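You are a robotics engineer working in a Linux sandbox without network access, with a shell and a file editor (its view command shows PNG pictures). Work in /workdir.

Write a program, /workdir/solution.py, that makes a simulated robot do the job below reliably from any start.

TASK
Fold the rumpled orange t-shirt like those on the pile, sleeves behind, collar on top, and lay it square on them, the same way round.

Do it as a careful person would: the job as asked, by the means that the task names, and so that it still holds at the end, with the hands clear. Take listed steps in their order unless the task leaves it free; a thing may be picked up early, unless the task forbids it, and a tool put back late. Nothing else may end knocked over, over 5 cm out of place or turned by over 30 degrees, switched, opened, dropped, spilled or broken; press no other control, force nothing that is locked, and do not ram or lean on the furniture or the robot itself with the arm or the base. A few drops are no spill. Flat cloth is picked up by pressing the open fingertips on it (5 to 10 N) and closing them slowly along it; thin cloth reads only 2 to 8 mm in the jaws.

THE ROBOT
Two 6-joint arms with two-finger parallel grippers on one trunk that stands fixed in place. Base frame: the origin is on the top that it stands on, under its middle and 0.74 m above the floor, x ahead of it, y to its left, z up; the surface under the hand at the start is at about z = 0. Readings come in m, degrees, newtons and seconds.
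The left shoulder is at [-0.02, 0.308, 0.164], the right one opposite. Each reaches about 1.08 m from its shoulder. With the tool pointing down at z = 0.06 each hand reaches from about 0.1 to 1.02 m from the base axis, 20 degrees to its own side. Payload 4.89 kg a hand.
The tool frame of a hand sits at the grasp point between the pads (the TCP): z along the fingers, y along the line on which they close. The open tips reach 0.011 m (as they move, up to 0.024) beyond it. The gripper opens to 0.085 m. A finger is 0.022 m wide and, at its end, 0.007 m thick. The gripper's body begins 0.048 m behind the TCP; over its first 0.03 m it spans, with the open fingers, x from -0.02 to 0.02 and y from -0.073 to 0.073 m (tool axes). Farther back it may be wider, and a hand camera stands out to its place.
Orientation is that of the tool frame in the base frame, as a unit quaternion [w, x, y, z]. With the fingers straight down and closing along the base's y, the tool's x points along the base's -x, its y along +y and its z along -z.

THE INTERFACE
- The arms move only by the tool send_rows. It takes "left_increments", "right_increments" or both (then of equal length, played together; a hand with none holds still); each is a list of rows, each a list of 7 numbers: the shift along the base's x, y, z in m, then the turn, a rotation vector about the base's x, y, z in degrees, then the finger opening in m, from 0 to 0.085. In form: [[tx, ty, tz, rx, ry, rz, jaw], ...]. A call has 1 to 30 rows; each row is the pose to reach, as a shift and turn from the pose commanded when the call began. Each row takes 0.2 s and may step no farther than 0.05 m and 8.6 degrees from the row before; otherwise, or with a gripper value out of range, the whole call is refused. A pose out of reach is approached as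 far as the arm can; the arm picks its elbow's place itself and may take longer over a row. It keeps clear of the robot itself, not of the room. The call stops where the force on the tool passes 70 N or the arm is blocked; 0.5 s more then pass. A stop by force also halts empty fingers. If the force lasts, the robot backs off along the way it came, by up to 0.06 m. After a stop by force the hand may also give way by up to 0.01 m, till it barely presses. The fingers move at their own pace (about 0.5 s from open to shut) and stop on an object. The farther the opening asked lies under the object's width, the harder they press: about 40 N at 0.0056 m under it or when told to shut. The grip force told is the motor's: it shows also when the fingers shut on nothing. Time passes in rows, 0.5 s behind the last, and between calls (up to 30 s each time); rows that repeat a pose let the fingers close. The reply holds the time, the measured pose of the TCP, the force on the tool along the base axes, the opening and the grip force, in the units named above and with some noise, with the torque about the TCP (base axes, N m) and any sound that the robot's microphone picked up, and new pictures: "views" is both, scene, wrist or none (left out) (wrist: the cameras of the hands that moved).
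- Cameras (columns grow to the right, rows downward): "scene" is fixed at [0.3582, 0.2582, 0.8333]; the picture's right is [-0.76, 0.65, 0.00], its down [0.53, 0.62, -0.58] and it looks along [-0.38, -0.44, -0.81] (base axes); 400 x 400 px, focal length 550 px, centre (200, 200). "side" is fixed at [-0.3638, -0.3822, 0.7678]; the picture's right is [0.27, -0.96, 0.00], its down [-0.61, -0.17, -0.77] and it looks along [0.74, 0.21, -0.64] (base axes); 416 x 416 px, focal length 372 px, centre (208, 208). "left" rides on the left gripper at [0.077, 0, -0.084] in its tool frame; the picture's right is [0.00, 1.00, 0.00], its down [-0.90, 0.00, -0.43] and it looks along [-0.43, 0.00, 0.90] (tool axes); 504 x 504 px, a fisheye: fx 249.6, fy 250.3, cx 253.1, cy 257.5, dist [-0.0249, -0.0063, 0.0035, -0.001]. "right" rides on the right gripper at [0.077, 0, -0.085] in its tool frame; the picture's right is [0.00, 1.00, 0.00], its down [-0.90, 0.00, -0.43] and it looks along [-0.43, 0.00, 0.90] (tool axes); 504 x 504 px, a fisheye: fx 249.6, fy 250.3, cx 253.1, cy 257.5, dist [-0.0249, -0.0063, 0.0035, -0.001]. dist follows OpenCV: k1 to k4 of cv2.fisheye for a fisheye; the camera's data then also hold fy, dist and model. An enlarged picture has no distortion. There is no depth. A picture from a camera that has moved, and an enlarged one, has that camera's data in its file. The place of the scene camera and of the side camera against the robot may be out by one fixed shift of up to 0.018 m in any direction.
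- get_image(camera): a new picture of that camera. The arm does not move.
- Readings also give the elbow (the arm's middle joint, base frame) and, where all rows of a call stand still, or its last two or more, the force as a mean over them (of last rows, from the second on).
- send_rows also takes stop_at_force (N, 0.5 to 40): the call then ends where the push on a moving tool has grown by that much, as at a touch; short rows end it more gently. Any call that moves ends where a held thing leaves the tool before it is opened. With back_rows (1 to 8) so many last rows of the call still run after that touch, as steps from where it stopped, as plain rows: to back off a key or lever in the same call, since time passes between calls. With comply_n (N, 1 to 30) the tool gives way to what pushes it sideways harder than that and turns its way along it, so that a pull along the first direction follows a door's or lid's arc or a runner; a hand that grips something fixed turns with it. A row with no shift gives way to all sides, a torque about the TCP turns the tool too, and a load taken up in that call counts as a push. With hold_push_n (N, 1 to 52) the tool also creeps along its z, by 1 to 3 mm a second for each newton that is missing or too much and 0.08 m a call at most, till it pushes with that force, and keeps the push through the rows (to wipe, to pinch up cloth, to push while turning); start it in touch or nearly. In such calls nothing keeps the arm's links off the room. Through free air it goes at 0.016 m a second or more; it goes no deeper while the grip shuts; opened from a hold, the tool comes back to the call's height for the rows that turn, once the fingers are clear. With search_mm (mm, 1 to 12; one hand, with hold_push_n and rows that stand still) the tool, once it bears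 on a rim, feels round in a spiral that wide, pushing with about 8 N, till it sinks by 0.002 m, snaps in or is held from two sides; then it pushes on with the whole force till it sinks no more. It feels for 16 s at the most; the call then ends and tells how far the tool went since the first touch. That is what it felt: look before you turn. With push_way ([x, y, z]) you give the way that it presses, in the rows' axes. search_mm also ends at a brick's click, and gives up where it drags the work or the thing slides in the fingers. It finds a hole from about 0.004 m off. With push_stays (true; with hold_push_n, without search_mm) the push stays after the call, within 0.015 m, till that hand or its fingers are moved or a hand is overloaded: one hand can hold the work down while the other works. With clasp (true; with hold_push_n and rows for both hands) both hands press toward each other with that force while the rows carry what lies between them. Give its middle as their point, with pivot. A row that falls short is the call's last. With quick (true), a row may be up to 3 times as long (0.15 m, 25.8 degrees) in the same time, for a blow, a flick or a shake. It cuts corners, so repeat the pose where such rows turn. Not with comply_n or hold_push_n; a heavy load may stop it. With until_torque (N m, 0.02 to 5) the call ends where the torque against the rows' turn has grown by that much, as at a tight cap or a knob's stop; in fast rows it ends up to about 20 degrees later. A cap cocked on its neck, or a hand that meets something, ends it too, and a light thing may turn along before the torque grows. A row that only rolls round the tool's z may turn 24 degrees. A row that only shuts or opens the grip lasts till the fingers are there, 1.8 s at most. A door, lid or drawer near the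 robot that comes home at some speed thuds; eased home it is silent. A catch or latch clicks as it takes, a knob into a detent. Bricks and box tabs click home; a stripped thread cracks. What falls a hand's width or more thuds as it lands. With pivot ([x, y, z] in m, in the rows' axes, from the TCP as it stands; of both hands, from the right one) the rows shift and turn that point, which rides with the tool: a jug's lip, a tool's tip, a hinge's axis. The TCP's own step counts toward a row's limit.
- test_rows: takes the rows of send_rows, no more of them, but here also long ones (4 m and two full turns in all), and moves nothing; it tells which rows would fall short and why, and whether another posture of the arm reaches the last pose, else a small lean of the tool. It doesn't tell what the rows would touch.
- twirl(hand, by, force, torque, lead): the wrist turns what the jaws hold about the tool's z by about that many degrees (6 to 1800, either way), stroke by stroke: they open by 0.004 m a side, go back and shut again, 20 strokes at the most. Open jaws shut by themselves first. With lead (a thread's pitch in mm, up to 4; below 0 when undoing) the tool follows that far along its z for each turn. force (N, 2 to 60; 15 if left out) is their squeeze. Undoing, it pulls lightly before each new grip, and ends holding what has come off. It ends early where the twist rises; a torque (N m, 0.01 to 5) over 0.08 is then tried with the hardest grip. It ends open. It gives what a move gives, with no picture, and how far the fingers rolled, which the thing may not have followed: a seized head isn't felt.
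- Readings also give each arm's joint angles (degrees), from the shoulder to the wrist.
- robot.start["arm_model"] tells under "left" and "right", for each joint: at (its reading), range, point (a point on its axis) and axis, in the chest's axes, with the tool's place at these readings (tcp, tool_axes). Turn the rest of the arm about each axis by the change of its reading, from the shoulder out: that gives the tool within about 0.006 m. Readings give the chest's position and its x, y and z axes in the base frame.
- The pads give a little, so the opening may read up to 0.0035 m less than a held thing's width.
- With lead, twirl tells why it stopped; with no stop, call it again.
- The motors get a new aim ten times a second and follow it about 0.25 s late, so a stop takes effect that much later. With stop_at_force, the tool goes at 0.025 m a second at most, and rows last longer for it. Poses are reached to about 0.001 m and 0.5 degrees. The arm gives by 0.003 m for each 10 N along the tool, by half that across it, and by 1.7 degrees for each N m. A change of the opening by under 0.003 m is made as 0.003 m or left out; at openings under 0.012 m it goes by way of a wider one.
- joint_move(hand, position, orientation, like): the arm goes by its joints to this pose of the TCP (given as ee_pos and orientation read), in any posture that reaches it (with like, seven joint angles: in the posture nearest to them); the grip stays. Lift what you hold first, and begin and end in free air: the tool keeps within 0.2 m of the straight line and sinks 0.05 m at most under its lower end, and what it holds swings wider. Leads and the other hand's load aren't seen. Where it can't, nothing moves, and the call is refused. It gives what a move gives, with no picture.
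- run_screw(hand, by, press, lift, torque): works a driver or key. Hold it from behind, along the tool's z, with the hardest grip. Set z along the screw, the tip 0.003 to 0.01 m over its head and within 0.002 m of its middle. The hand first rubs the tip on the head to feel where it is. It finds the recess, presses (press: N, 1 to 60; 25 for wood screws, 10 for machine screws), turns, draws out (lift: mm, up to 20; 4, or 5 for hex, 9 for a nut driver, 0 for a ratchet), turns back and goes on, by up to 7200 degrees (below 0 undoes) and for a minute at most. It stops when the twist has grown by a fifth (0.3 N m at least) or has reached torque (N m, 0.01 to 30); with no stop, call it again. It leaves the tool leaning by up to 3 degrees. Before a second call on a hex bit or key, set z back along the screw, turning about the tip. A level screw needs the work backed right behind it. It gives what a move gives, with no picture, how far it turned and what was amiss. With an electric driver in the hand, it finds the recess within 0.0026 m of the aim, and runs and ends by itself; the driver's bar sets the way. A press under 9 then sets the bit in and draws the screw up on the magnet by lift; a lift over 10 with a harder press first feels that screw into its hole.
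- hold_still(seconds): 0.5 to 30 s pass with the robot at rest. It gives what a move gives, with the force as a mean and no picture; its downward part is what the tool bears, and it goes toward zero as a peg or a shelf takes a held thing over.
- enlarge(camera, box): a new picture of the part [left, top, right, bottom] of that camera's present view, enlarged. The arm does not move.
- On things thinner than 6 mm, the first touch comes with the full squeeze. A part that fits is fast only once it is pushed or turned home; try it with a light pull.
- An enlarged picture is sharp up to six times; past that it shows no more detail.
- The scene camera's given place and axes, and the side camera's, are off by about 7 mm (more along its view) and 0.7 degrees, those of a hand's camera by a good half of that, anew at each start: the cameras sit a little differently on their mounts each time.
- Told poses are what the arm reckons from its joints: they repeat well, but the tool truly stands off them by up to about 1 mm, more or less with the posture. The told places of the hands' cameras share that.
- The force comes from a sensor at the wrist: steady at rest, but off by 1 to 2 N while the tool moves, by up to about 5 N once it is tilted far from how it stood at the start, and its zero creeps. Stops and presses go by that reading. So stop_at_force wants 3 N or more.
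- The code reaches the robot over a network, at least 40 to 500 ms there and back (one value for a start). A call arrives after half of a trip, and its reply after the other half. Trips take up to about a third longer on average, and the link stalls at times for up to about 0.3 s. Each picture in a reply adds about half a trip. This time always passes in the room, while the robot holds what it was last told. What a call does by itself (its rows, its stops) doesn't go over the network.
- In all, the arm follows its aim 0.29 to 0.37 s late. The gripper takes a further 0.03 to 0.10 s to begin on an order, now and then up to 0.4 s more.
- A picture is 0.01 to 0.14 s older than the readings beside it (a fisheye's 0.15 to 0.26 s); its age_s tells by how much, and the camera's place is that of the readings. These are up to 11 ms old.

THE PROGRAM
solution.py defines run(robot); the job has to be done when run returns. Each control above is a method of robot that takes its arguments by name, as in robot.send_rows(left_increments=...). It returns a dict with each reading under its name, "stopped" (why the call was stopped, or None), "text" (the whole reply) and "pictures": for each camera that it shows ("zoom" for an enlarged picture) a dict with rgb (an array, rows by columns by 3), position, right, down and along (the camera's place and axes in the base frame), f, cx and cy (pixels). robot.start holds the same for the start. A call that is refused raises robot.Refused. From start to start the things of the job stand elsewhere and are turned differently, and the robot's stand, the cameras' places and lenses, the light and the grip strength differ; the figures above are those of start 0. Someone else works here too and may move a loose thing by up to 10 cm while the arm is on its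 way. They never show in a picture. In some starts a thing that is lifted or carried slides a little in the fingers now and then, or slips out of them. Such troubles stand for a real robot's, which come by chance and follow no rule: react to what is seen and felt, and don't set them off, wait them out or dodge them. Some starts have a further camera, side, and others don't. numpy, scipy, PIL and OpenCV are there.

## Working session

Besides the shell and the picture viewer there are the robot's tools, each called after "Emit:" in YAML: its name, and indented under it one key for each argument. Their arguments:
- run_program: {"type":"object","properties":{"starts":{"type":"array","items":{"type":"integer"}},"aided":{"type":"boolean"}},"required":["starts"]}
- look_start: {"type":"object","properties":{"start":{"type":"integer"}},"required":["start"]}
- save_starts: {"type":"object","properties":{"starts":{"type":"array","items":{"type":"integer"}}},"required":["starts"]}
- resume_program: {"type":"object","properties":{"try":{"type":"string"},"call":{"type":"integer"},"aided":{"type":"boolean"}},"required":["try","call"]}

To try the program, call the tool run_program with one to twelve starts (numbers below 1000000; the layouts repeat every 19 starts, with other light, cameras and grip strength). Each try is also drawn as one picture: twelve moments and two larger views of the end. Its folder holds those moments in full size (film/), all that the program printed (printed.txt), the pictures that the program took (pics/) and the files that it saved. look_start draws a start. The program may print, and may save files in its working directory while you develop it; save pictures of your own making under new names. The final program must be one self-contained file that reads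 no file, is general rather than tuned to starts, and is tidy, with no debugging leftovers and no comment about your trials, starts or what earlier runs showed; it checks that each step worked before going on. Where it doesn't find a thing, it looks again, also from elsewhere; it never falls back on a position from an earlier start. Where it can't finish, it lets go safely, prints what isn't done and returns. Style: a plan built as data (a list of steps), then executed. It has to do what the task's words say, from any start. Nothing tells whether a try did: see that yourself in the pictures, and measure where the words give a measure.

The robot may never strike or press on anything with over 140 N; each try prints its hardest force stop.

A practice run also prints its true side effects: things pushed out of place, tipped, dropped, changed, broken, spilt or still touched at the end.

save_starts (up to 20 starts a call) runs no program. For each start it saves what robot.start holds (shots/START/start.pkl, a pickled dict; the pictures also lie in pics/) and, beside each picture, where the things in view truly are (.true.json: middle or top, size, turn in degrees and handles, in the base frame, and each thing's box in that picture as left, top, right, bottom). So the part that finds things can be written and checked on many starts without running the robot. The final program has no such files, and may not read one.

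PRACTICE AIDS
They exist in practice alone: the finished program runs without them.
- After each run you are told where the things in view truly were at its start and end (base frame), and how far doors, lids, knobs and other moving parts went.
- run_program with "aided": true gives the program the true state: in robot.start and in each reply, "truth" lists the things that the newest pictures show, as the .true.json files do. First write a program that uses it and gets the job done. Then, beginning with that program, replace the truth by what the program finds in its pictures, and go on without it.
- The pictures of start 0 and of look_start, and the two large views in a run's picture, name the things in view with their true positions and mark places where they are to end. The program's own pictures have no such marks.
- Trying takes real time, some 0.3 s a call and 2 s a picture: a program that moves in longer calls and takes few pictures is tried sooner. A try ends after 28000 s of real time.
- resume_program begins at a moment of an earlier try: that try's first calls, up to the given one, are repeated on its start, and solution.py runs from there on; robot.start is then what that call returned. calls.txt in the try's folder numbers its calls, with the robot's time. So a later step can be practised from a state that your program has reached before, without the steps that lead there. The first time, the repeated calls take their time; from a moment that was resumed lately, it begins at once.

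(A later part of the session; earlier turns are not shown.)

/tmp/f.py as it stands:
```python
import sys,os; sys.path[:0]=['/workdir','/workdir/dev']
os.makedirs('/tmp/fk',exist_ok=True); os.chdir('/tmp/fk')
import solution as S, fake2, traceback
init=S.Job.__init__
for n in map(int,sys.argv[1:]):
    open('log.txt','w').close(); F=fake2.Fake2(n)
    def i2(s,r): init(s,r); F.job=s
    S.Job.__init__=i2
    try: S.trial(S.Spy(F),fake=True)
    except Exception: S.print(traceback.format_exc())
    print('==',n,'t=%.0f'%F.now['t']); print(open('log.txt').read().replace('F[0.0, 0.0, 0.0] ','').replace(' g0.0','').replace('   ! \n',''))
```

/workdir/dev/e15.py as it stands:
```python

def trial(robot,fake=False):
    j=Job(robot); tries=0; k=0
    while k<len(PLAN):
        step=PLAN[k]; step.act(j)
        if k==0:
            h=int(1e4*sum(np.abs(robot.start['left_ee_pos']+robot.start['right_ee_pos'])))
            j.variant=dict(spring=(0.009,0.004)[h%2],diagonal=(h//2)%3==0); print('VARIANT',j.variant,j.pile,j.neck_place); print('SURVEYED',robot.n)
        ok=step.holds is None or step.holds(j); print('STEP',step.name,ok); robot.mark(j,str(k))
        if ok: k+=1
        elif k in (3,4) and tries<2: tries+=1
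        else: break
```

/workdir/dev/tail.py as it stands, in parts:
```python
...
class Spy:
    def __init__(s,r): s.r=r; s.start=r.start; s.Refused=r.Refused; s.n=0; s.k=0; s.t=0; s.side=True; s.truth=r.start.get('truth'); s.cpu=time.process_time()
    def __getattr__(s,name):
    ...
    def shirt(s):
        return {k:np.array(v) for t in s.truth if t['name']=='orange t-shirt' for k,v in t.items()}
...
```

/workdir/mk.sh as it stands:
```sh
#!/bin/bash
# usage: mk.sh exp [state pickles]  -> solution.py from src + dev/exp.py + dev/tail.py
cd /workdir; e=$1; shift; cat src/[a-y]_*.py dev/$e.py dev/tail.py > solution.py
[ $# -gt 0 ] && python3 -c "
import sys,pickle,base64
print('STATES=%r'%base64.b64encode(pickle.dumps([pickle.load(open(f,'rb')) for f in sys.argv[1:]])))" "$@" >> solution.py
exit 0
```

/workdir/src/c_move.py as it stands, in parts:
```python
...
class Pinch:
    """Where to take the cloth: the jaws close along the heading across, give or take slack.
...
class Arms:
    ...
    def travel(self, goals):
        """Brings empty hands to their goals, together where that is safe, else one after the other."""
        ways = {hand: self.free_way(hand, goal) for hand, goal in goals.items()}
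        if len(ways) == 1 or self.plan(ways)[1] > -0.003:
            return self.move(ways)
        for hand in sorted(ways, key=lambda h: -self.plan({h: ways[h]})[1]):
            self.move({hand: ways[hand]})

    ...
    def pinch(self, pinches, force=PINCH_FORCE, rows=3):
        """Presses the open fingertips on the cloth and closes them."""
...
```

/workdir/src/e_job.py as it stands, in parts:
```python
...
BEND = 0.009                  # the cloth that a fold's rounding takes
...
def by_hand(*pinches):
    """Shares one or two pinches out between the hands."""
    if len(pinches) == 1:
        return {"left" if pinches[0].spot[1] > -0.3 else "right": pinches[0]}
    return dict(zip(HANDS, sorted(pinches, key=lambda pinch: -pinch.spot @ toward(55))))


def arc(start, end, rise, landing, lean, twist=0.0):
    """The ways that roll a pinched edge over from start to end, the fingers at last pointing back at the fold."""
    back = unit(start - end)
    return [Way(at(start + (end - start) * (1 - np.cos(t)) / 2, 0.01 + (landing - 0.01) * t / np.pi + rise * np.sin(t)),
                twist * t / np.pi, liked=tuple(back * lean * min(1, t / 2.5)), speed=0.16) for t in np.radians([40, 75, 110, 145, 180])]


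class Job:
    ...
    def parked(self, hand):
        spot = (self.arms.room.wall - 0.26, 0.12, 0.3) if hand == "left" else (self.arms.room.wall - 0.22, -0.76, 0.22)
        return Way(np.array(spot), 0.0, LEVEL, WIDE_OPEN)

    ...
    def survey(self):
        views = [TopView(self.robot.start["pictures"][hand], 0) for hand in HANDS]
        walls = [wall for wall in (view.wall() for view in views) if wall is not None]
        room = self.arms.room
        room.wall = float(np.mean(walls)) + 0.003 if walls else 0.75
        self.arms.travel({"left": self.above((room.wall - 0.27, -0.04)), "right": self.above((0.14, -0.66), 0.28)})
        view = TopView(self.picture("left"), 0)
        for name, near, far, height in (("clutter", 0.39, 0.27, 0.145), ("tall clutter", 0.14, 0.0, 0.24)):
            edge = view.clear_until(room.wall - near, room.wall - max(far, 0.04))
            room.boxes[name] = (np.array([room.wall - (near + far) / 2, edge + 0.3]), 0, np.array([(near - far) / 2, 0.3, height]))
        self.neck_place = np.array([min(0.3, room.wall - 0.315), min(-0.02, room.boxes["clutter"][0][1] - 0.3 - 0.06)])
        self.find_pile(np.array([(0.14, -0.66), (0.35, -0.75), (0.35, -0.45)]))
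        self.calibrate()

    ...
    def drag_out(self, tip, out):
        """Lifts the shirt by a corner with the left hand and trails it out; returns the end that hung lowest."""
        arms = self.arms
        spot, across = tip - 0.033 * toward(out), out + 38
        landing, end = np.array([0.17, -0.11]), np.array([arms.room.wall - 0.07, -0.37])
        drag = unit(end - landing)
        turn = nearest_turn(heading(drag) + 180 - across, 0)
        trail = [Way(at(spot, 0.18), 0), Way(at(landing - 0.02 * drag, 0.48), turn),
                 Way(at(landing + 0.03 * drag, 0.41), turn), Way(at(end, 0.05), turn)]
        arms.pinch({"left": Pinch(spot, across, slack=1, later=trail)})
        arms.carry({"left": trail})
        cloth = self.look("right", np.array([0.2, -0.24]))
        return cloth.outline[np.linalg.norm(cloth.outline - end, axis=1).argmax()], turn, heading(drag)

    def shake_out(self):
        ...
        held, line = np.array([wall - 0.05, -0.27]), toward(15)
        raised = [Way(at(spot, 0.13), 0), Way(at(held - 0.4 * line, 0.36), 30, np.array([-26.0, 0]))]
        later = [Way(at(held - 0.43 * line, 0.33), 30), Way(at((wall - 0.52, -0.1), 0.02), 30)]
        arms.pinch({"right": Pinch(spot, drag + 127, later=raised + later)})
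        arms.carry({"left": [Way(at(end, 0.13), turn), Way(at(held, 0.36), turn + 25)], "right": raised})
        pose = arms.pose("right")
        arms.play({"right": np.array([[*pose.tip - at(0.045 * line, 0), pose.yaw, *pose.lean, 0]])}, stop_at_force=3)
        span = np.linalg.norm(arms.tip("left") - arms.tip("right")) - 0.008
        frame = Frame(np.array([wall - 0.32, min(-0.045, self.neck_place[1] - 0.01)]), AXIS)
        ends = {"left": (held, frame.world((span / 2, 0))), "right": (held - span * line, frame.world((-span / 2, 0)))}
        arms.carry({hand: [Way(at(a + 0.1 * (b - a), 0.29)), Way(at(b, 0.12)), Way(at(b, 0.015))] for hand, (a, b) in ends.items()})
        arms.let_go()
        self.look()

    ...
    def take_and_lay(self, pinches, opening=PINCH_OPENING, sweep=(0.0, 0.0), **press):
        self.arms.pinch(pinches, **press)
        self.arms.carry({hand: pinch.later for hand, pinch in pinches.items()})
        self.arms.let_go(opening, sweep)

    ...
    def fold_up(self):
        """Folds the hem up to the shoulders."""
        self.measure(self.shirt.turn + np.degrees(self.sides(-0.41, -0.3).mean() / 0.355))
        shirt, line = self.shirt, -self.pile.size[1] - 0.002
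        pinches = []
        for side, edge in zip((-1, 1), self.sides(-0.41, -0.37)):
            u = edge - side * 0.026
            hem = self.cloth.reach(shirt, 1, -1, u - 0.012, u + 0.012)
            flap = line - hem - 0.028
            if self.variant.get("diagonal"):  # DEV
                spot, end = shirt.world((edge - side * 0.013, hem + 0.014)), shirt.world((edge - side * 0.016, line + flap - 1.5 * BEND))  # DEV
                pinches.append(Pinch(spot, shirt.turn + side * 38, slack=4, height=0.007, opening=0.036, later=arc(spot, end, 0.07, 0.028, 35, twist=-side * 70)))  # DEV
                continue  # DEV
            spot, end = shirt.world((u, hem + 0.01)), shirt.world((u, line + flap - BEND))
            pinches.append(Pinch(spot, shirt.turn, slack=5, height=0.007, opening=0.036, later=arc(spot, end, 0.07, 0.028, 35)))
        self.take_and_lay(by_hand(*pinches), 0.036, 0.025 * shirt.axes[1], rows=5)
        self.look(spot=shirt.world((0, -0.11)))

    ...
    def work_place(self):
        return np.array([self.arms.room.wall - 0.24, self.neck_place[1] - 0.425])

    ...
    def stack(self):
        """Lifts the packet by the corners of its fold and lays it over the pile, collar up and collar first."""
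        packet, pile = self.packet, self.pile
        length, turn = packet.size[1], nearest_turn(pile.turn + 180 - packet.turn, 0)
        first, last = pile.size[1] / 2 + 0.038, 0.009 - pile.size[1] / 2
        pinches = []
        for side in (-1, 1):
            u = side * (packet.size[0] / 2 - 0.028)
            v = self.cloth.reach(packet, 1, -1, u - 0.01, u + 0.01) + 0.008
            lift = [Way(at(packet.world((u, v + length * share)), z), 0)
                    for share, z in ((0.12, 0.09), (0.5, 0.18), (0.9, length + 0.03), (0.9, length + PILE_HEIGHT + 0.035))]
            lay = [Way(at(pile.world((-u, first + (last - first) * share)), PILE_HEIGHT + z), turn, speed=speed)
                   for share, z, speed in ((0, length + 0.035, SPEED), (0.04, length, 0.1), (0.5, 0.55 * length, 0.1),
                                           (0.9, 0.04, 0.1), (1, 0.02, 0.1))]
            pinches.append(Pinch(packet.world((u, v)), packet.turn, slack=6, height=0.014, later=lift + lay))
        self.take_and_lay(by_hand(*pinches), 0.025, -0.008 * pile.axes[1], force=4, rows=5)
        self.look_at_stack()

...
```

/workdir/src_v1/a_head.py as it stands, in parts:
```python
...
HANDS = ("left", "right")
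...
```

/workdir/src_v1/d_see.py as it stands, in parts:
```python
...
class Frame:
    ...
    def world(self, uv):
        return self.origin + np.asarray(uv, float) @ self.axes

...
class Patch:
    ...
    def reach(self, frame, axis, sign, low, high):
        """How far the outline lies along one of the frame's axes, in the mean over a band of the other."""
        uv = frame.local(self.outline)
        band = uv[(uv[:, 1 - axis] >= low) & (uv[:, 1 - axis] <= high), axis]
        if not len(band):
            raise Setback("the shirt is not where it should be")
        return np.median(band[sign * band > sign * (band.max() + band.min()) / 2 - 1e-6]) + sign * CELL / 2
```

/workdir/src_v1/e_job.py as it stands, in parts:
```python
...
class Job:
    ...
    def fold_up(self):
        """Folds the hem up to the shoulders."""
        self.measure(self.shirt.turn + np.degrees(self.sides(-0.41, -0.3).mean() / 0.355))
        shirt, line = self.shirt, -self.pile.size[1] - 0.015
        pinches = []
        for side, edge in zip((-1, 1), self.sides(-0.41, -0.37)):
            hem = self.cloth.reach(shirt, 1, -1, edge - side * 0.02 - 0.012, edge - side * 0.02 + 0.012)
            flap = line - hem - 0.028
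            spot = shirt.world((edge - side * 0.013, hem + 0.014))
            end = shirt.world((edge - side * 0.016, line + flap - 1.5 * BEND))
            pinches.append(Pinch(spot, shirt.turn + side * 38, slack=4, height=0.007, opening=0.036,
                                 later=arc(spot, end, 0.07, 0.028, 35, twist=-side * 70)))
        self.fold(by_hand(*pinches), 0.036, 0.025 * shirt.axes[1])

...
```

```bash
cd /workdir && python3 - <<'E'
p='src/e_job.py'; s=open(p).read()
a=s.index("            u = edge - side * 0.026\n"); b=s.index("        self.take_and_lay(by_hand(*pinches), 0.036")
s=s[:a]+'''            hem = self.cloth.reach(shirt, 1, -1, edge - side * 0.02 - 0.012, edge - side * 0.02 + 0.012)
            flap = line - hem - 0.028
            spot = shirt.world((edge - side * 0.013, hem + 0.014))
            end = shirt.world((edge - side * 0.016, line + flap - 1.5 * BEND))
            pinches.append(Pinch(spot, shirt.turn + side * 38, slack=4, height=0.007, opening=0.036,
                                 later=arc(spot, end, 0.07, 0.028, 35, twist=-side * 70)))
'''+s[b:]
s=s.replace('min(-0.02, room.boxes["clutter"][0][1] - 0.3 - 0.06)','min(-0.015, room.boxes["clutter"][0][1] - 0.3 - 0.04)')
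s=s.replace("min(-0.045, self.neck_place[1] - 0.01)","self.neck_place[1] - 0.03")
s=s.replace("self.arms.room.wall - 0.24, self.neck_place[1] - 0.425","self.arms.room.wall - 0.255, self.neck_place[1] - 0.425")
s=s.replace('''        arms.pinch({"left": Pinch(spot, across''','''        arms.travel({"right": self.parked("right")})
        arms.pinch({"left": Pinch(spot, across''')
s=s.replace("u = side * (packet.size[0] / 2 - 0.028)","u = side * (packet.size[0] / 2 - self.variant.get('inset', 0.028))")
s=s.replace('''        self.arms.pinch(pinches, **press)
''','''        for idle in set(HANDS) - set(pinches):
            self.arms.travel({idle: self.parked(idle)})
        self.arms.pinch(pinches, **press)
''')
open(p,'w').write(s)
p='dev/e15.py'; s=open(p).read()
s=s.replace("diagonal=(h//2)%3==0","inset=(0.028,0.017)[(h//2)%2]")
open(p,'w').write(s)
E
./mk.sh e15 && cat > /tmp/all.sh <<'E'
cd /workdir; for g in "0 1 2 3 4" "5 6 7 8 9" "10 11 12 13 14" "15 16 17 18"; do python3 /tmp/f.py $g > "/tmp/o_${g// /_}" & done; wait; cat /tmp/o_0* /tmp/o_5* /tmp/o_10* /tmp/o_15* | grep '^==\|clearance\|Error\|Setback\|Refused\|False$' | grep -v 'clearance -0.00[0-4]' | cut -c1-130
E
sed -i "s#os.makedirs('/tmp/fk',exist_ok=True); os.chdir('/tmp/fk')#D='/tmp/fk'+sys.argv[1]; os.makedirs(D,exist_ok=True); os.chdir(D)#" /tmp/f.py; nproc; bash /tmp/all.sh
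```

```text
2
== 0 t=181
== 1 t=179
== 2 t=176
== 3 t=181
== 4 t=179
== 5 t=182
== 6 t=178
== 7 t=180
== 8 t=182
   clearance -0.007 ['<lambda>', 'fold_side', 'take_and_lay', 'pinch'] right node 7/7 own [ 0.25 -0.45  0.01] -57 [-9. 13.]
   clearance -0.007 ['<lambda>', 'fold_side', 'take_and_lay', 'carry'] right node 0/5 own [ 0.25 -0.45  0.01] -57 [-9. 13.]
== 9 t=180
== 10 t=179
== 11 t=176
== 12 t=179
== 13 t=178
== 14 t=175
== 15 t=176
== 16 t=180
   clearance -0.006 ['<lambda>', 'fold_side', 'take_and_lay', 'pinch'] right node 7/7 pile [ 0.25 -0.45  0.01] 102 [-4. 16.]
   clearance -0.005 ['<lambda>', 'fold_side', 'take_and_lay', 'carry'] right node 0/5 pile [ 0.25 -0.45  0.01] 102 [-4. 16.]
== 17 t=177
== 18 t=177
```

Emit:
run_program:
  starts: [57,58,59,60,61,64,65,66,67,68,72,73]
  aided: true

```text
start 57: the program ran to its end; ended at 12 s after 8 calls; force stops 0; side effects: none; picture: runs/019_start57/film.png
truly, at the start (base frame, m): orange t-shirt middle [0.213, -0.163, 0.026], its own corners (two of the hem, then the upper outer ends) [[0.222, -0.146, 0.001], [0.16, -0.172, 0.001], [0.122, -0.189, 0.005], [0.295, -0.107, 0.001]], the middle of its top edge [0.099, -0.148, 0.001], 24% lying open; folded orange t-shirt middle [0.121, -0.683, 0.052], turned -106.0 degrees; folded orange t-shirt middle [0.13, -0.691, 0.031], turned -105.0 degrees; yellow plug middle [0.164, 0.022, 0.008], turned -90.0 degrees; folded orange t-shirt middle [0.125, -0.683, 0.01], turned -107.0 degrees; wiring chart middle [0.497, 0.38, 0.133], turned -90.0 degrees; yellow plug middle [0.164, 0.13, 0.008], turned -90.0 degrees
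truly, at the end (base frame, m): orange t-shirt middle [0.213, -0.163, 0.026], its own corners (two of the hem, then the upper outer ends) [[0.222, -0.146, 0.001], [0.16, -0.172, 0.001], [0.122, -0.189, 0.005], [0.295, -0.107, 0.001]], the middle of its top edge [0.099, -0.148, 0.001], 24% lying open; folded orange t-shirt middle [0.121, -0.683, 0.052], turned -106.0 degrees; folded orange t-shirt middle [0.13, -0.691, 0.031], turned -105.0 degrees; folded orange t-shirt middle [0.125, -0.683, 0.01], turned -107.0 degrees; yellow plug middle [0.164, 0.022, 0.008], turned -90.0 degrees; yellow plug middle [0.164, 0.13, 0.008], turned -90.0 degrees; yellow lead middle [0.13, 0.076, 0.003]; white plug middle [0.166, 0.174, 0.008], turned -90.0 degrees

start 58: the program ran to its end; ended at 11 s after 8 calls; force stops 0; side effects: none; picture: runs/019_start58/film.png
truly, at the start (base frame, m): orange t-shirt middle [0.15, -0.148, 0.026], its own corners (two of the hem, then the upper outer ends) [[0.162, -0.133, 0.001], [0.096, -0.146, 0.001], [0.055, -0.154, 0.005], [0.241, -0.11, 0.001]], the middle of its top edge [0.041, -0.109, 0.001], 24% lying open; yellow plug middle [0.164, 0.022, 0.008], turned -90.0 degrees; folded orange t-shirt middle [0.153, -0.624, 0.052], turned -79.0 degrees; folded orange t-shirt middle [0.165, -0.619, 0.031], turned -78.0 degrees; yellow plug middle [0.164, 0.13, 0.008], turned -90.0 degrees; yellow lead middle [0.13, 0.076, 0.003]; folded orange t-shirt middle [0.158, -0.615, 0.01], turned -80.0 degrees; white plug middle [0.166, 0.174, 0.008], turned -90.0 degrees
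truly, at the end (base frame, m): orange t-shirt middle [0.15, -0.148, 0.026], its own corners (two of the hem, then the upper outer ends) [[0.162, -0.133, 0.001], [0.096, -0.146, 0.001], [0.055, -0.154, 0.005], [0.241, -0.11, 0.001]], the middle of its top edge [0.041, -0.109, 0.001], 24% lying open; folded orange t-shirt middle [0.153, -0.624, 0.052], turned -79.0 degrees; folded orange t-shirt middle [0.165, -0.619, 0.031], turned -78.0 degrees; folded orange t-shirt middle [0.158, -0.615, 0.01], turned -80.0 degrees; yellow plug middle [0.164, 0.022, 0.008], turned -90.0 degrees; yellow plug middle [0.164, 0.13, 0.008], turned -90.0 degrees; yellow lead middle [0.13, 0.076, 0.003]; white plug middle [0.166, 0.174, 0.008], turned -90.0 degrees

start 59: the program ran to its end; ended at 11 s after 8 calls; force stops 0; side effects: none; picture: runs/019_start59/film.png
truly, at the start (base frame, m): orange t-shirt middle [0.255, -0.073, 0.026], its own corners (two of the hem, then the upper outer ends) [[0.261, -0.056, 0.001], [0.204, -0.091, 0.001], [0.169, -0.113, 0.005], [0.327, -0.006, 0.001]], the middle of its top edge [0.14, -0.076, 0.001], 24% lying open; yellow plug middle [0.214, 0.072, 0.008], turned -90.0 degrees; yellow lead middle [0.18, 0.126, 0.003]; yellow plug middle [0.214, 0.18, 0.008], turned -90.0 degrees
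truly, at the end (base frame, m): orange t-shirt middle [0.255, -0.073, 0.026], its own corners (two of the hem, then the upper outer ends) [[0.261, -0.056, 0.001], [0.204, -0.091, 0.001], [0.169, -0.113, 0.005], [0.327, -0.006, 0.001]], the middle of its top edge [0.14, -0.076, 0.001], 24% lying open; folded orange t-shirt middle [0.147, -0.652, 0.052], turned -75.0 degrees; folded orange t-shirt middle [0.158, -0.648, 0.031], turned -74.0 degrees; folded orange t-shirt middle [0.151, -0.643, 0.01], turned -77.0 degrees; yellow plug middle [0.214, 0.072, 0.008], turned -90.0 degrees; yellow plug middle [0.214, 0.18, 0.008], turned -90.0 degrees

start 60: the program ran to its end; ended at 13 s after 10 calls; force stops 0; side effects: none; picture: runs/019_start60/film.png
truly, at the start (base frame, m): orange t-shirt middle [0.122, -0.167, 0.026], its own corners (two of the hem, then the upper outer ends) [[0.125, -0.148, 0.001], [0.076, -0.193, 0.001], [0.045, -0.222, 0.005], [0.18, -0.087, 0.001]], the middle of its top edge [0.01, -0.191, 0.001], 24% lying open; yellow plug middle [0.164, -0.028, 0.008], turned -90.0 degrees; folded orange t-shirt middle [0.17, -0.738, 0.052], turned -104.0 degrees; folded orange t-shirt middle [0.179, -0.748, 0.031], turned -103.0 degrees; yellow plug middle [0.164, 0.08, 0.008], turned -90.0 degrees; folded orange t-shirt middle [0.174, -0.739, 0.01], turned -105.0 degrees; yellow lead middle [0.13, 0.026, 0.003]; white plug middle [0.167, 0.124, 0.008], turned -90.0 degrees
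truly, at the end (base frame, m): orange t-shirt middle [0.122, -0.167, 0.026], its own corners (two of the hem, then the upper outer ends) [[0.125, -0.148, 0.001], [0.076, -0.193, 0.001], [0.045, -0.222, 0.005], [0.18, -0.087, 0.001]], the middle of its top edge [0.01, -0.191, 0.001], 24% lying open; folded orange t-shirt middle [0.17, -0.738, 0.052], turned -104.0 degrees; folded orange t-shirt middle [0.179, -0.748, 0.031], turned -103.0 degrees; folded orange t-shirt middle [0.174, -0.739, 0.01], turned -105.0 degrees; yellow plug middle [0.164, -0.028, 0.008], turned -90.0 degrees; yellow plug middle [0.164, 0.08, 0.008], turned -90.0 degrees; yellow lead middle [0.13, 0.026, 0.003]; white plug middle [0.167, 0.124, 0.008], turned -90.0 degrees; wiring chart middle [0.497, 0.33, 0.133], turned -90.0 degrees

start 61: the program ran to its end; ended at 15 s after 10 calls; force stops 0; side effects: none; picture: runs/019_start61/film.png
truly, at the start (base frame, m): orange t-shirt middle [0.215, -0.12, 0.026], its own corners (two of the hem, then the upper outer ends) [[0.223, -0.103, 0.001], [0.164, -0.135, 0.001], [0.127, -0.155, 0.005], [0.292, -0.057, 0.001]], the middle of its top edge [0.1, -0.116, 0.001], 24% lying open; folded orange t-shirt middle [0.109, -0.682, 0.052], turned -88.0 degrees; folded orange t-shirt middle [0.122, -0.682, 0.031], turned -87.0 degrees; folded orange t-shirt middle [0.115, -0.679, 0.01], turned -90.0 degrees; yellow plug middle [0.164, 0.022, 0.008], turned -90.0 degrees; yellow plug middle [0.164, 0.13, 0.008], turned -90.0 degrees; wiring chart middle [0.497, 0.38, 0.133], turned -90.0 degrees
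truly, at the end (base frame, m): orange t-shirt middle [0.215, -0.12, 0.026], its own corners (two of the hem, then the upper outer ends) [[0.223, -0.103, 0.001], [0.164, -0.135, 0.001], [0.127, -0.155, 0.005], [0.292, -0.057, 0.001]], the middle of its top edge [0.1, -0.116, 0.001], 24% lying open; folded orange t-shirt middle [0.109, -0.682, 0.052], turned -88.0 degrees; folded orange t-shirt middle [0.122, -0.682, 0.031], turned -87.0 degrees; folded orange t-shirt middle [0.115, -0.679, 0.01], turned -90.0 degrees; yellow plug middle [0.164, 0.022, 0.008], turned -90.0 degrees; yellow plug middle [0.164, 0.13, 0.008], turned -90.0 degrees; yellow lead middle [0.13, 0.076, 0.003]; white plug middle [0.166, 0.174, 0.008], turned -90.0 degrees

start 64: the program ran to its end; ended at 15 s after 10 calls; force stops 0; side effects: none; picture: runs/019_start64/film.png
truly, at the start (base frame, m): orange t-shirt middle [0.217, -0.18, 0.026], its own corners (two of the hem, then the upper outer ends) [[0.227, -0.164, 0.001], [0.164, -0.186, 0.001], [0.124, -0.2, 0.005], [0.302, -0.13, 0.001]], the middle of its top edge [0.104, -0.158, 0.001], 23% lying open; yellow plug middle [0.164, 0.022, 0.008], turned -90.0 degrees; yellow plug middle [0.164, 0.13, 0.008], turned -90.0 degrees; yellow lead middle [0.13, 0.076, 0.003]
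truly, at the end (base frame, m): orange t-shirt middle [0.217, -0.18, 0.026], its own corners (two of the hem, then the upper outer ends) [[0.227, -0.164, 0.001], [0.164, -0.186, 0.001], [0.124, -0.2, 0.005], [0.302, -0.13, 0.001]], the middle of its top edge [0.104, -0.158, 0.001], 23% lying open; folded orange t-shirt middle [0.063, -0.622, 0.052], turned -89.0 degrees; folded orange t-shirt middle [0.076, -0.622, 0.031], turned -88.0 degrees; folded orange t-shirt middle [0.067, -0.619, 0.01], turned -90.0 degrees; yellow plug middle [0.164, 0.022, 0.008], turned -90.0 degrees; yellow plug middle [0.164, 0.13, 0.008], turned -90.0 degrees; yellow lead middle [0.13, 0.076, 0.003]; white plug middle [0.167, 0.174, 0.008], turned -90.0 degrees

start 65: the program ran to its end; ended at 13 s after 10 calls; force stops 0; side effects: none; picture: runs/019_start65/film.png
truly, at the start (base frame, m): orange t-shirt middle [0.249, -0.133, 0.026], its own corners (two of the hem, then the upper outer ends) [[0.262, -0.12, 0.001], [0.195, -0.127, 0.001], [0.154, -0.132, 0.005], [0.343, -0.103, 0.001]], the middle of its top edge [0.144, -0.086, 0.001], 24% lying open; yellow plug middle [0.214, 0.072, 0.008], turned -90.0 degrees; folded orange t-shirt middle [0.169, -0.613, 0.052], turned -80.0 degrees; folded orange t-shirt middle [0.182, -0.608, 0.031], turned -79.0 degrees; folded orange t-shirt middle [0.175, -0.604, 0.01], turned -81.0 degrees; yellow lead middle [0.18, 0.126, 0.003]; yellow plug middle [0.214, 0.18, 0.008], turned -90.0 degrees
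truly, at the end (base frame, m): orange t-shirt middle [0.249, -0.133, 0.026], its own corners (two of the hem, then the upper outer ends) [[0.262, -0.12, 0.001], [0.195, -0.127, 0.001], [0.154, -0.132, 0.005], [0.343, -0.103, 0.001]], the middle of its top edge [0.144, -0.086, 0.001], 24% lying open; folded orange t-shirt middle [0.169, -0.613, 0.052], turned -80.0 degrees; folded orange t-shirt middle [0.182, -0.608, 0.031], turned -79.0 degrees; folded orange t-shirt middle [0.175, -0.604, 0.01], turned -81.0 degrees; yellow plug middle [0.214, 0.072, 0.008], turned -90.0 degrees

start 66: the program ran to its end; ended at 12 s after 10 calls; force stops 0; side effects: none; picture: runs/019_start66/film.png
truly, at the start (base frame, m): orange t-shirt middle [0.103, -0.155, 0.026], its own corners (two of the hem, then the upper outer ends) [[0.109, -0.137, 0.001], [0.052, -0.174, 0.001], [0.017, -0.197, 0.005], [0.173, -0.086, 0.001]], the middle of its top edge [-0.012, -0.16, 0.001], 24% lying open; yellow plug middle [0.164, -0.028, 0.008], turned -90.0 degrees; yellow plug middle [0.164, 0.08, 0.008], turned -90.0 degrees; white plug middle [0.167, 0.124, 0.008], turned -90.0 degrees; yellow lead middle [0.13, 0.026, 0.003]
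truly, at the end (base frame, m): orange t-shirt middle [0.103, -0.155, 0.026], its own corners (two of the hem, then the upper outer ends) [[0.109, -0.137, 0.001], [0.052, -0.174, 0.001], [0.017, -0.197, 0.005], [0.173, -0.086, 0.001]], the middle of its top edge [-0.012, -0.16, 0.001], 24% lying open; folded orange t-shirt middle [0.116, -0.72, 0.052], turned -80.0 degrees; folded orange t-shirt middle [0.128, -0.715, 0.031], turned -79.0 degrees; folded orange t-shirt middle [0.122, -0.711, 0.01], turned -82.0 degrees; yellow plug middle [0.164, -0.028, 0.008], turned -90.0 degrees; yellow plug middle [0.164, 0.08, 0.008], turned -90.0 degrees; yellow lead middle [0.13, 0.026, 0.003]; white plug middle [0.167, 0.124, 0.008], turned -90.0 degrees; wiring chart middle [0.497, 0.33, 0.133], turned -90.0 degrees

start 67: the program ran to its end; ended at 16 s after 11 calls; force stops 0; side effects: none; picture: runs/019_start67/film.png
truly, at the start (base frame, m): orange t-shirt middle [0.171, -0.208, 0.026], its own corners (two of the hem, then the upper outer ends) [[0.182, -0.193, 0.001], [0.118, -0.211, 0.001], [0.077, -0.222, 0.005], [0.26, -0.164, 0.001]], the middle of its top edge [0.06, -0.178, 0.001], 24% lying open; yellow plug middle [0.164, 0.022, 0.008], turned -90.0 degrees; yellow plug middle [0.164, 0.13, 0.008], turned -90.0 degrees
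truly, at the end (base frame, m): orange t-shirt middle [0.171, -0.208, 0.026], its own corners (two of the hem, then the upper outer ends) [[0.182, -0.193, 0.001], [0.118, -0.211, 0.001], [0.077, -0.222, 0.005], [0.26, -0.164, 0.001]], the middle of its top edge [0.06, -0.178, 0.001], 24% lying open; folded orange t-shirt middle [0.081, -0.676, 0.052], turned -69.0 degrees; folded orange t-shirt middle [0.091, -0.676, 0.031], turned -68.0 degrees; folded orange t-shirt middle [0.084, -0.671, 0.01], turned -71.0 degrees; yellow plug middle [0.164, 0.022, 0.008], turned -90.0 degrees; yellow plug middle [0.164, 0.13, 0.008], turned -90.0 degrees; yellow lead middle [0.13, 0.076, 0.003]; white plug middle [0.167, 0.174, 0.008], turned -90.0 degrees

start 68: the program ran to its end; ended at 16 s after 10 calls; force stops 0; side effects: none; picture: runs/019_start68/film.png
truly, at the start (base frame, m): orange t-shirt middle [0.182, -0.215, 0.026], its own corners (two of the hem, then the upper outer ends) [[0.188, -0.197, 0.001], [0.131, -0.233, 0.001], [0.096, -0.256, 0.005], [0.253, -0.147, 0.001]], the middle of its top edge [0.067, -0.219, 0.001], 24% lying open
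truly, at the end (base frame, m): orange t-shirt middle [0.182, -0.215, 0.026], its own corners (two of the hem, then the upper outer ends) [[0.188, -0.197, 0.001], [0.131, -0.233, 0.001], [0.096, -0.256, 0.005], [0.253, -0.147, 0.001]], the middle of its top edge [0.067, -0.219, 0.001], 24% lying open; folded orange t-shirt middle [0.076, -0.643, 0.052], turned -70.0 degrees; folded orange t-shirt middle [0.087, -0.643, 0.031], turned -69.0 degrees; folded orange t-shirt middle [0.08, -0.638, 0.01], turned -72.0 degrees; yellow plug middle [0.164, 0.022, 0.008], turned -90.0 degrees; yellow plug middle [0.164, 0.13, 0.008], turned -90.0 degrees; yellow lead middle [0.13, 0.076, 0.003]; white plug middle [0.166, 0.174, 0.008], turned -90.0 degrees

start 72: the program ran to its end; ended at 14 s after 10 calls; force stops 0; side effects: none; picture: runs/019_start72/film.png
truly, at the start (base frame, m): orange t-shirt middle [0.164, -0.159, 0.026], its own corners (two of the hem, then the upper outer ends) [[0.175, -0.144, 0.001], [0.11, -0.16, 0.001], [0.069, -0.17, 0.005], [0.253, -0.117, 0.001]], the middle of its top edge [0.053, -0.125, 0.001], 24% lying open; folded orange t-shirt middle [0.194, -0.648, 0.052], turned -69.0 degrees; folded orange t-shirt middle [0.204, -0.649, 0.031], turned -67.0 degrees; folded orange t-shirt middle [0.197, -0.644, 0.01], turned -70.0 degrees; yellow plug middle [0.214, 0.072, 0.008], turned -90.0 degrees; yellow lead middle [0.18, 0.126, 0.003]
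truly, at the end (base frame, m): orange t-shirt middle [0.164, -0.159, 0.026], its own corners (two of the hem, then the upper outer ends) [[0.175, -0.144, 0.001], [0.11, -0.16, 0.001], [0.069, -0.17, 0.005], [0.253, -0.117, 0.001]], the middle of its top edge [0.053, -0.125, 0.001], 24% lying open; folded orange t-shirt middle [0.194, -0.648, 0.052], turned -69.0 degrees; folded orange t-shirt middle [0.204, -0.649, 0.031], turned -67.0 degrees; folded orange t-shirt middle [0.197, -0.644, 0.01], turned -70.0 degrees; yellow plug middle [0.214, 0.072, 0.008], turned -90.0 degrees

start 73: the program ran to its end; ended at 12 s after 10 calls; force stops 0; side effects: none; picture: runs/019_start73/film.png
truly, at the start (base frame, m): orange t-shirt middle [0.241, -0.134, 0.026], its own corners (two of the hem, then the upper outer ends) [[0.252, -0.119, 0.001], [0.187, -0.135, 0.001], [0.146, -0.145, 0.005], [0.33, -0.092, 0.001]], the middle of its top edge [0.13, -0.101, 0.001], 24% lying open; folded orange t-shirt middle [0.226, -0.602, 0.052], turned -71.0 degrees; folded orange t-shirt middle [0.237, -0.601, 0.031], turned -70.0 degrees; folded orange t-shirt middle [0.23, -0.596, 0.01], turned -73.0 degrees; yellow plug middle [0.214, 0.072, 0.008], turned -90.0 degrees; yellow plug middle [0.214, 0.18, 0.008], turned -90.0 degrees; yellow lead middle [0.18, 0.126, 0.003]; white plug middle [0.216, 0.224, 0.008], turned -90.0 degrees
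truly, at the end (base frame, m): orange t-shirt middle [0.241, -0.134, 0.026], its own corners (two of the hem, then the upper outer ends) [[0.252, -0.119, 0.001], [0.187, -0.135, 0.001], [0.146, -0.145, 0.005], [0.33, -0.092, 0.001]], the middle of its top edge [0.13, -0.101, 0.001], 24% lying open; folded orange t-shirt middle [0.226, -0.602, 0.052], turned -71.0 degrees; folded orange t-shirt middle [0.237, -0.601, 0.031], turned -70.0 degrees; folded orange t-shirt middle [0.23, -0.596, 0.01], turned -73.0 degrees; yellow plug middle [0.214, 0.072, 0.008], turned -90.0 degrees
```

```bash
cd /workdir && tail -6 runs/019_start57/log.txt | cut -c1-200
```

```text
                                                                        ~~~~~~~~~~^^^^^^^^^^
  File "solution.py", line 1032, in mark
    print('MARK',name,'call',s.k+getattr(s,'k0',0))
                             ~~~^~~~~~~~~~~~~~~~~~
TypeError: unsupported operand type(s) for +: 'int' and 'function'
```

```bash
cd /workdir && sed -i 's/s.n=0; s.k=0;/s.n=0; s.k=0; s.k0=0;/' dev/tail.py && ./mk.sh e15 && python3 /tmp/f.py 3 | grep -v '^#' | tail -4; grep -n "getattr" solution.py | cut -c1-120; rm -rf runs/019_*
```

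```text
MARK 8 call 85
STEP take the hands clear True
MARK 9 call 86

1016:    def __getattr__(s,name):
1017:        f=getattr(s.r,name)
1032:        print('MARK',name,'call',s.k+getattr(s,'k0',0))
1034:        st['room']=('Room',{k:v for k,v in vars(j.arms.room).items() if k!='margins'}); st['call']=s.k+getattr(s,'k
```

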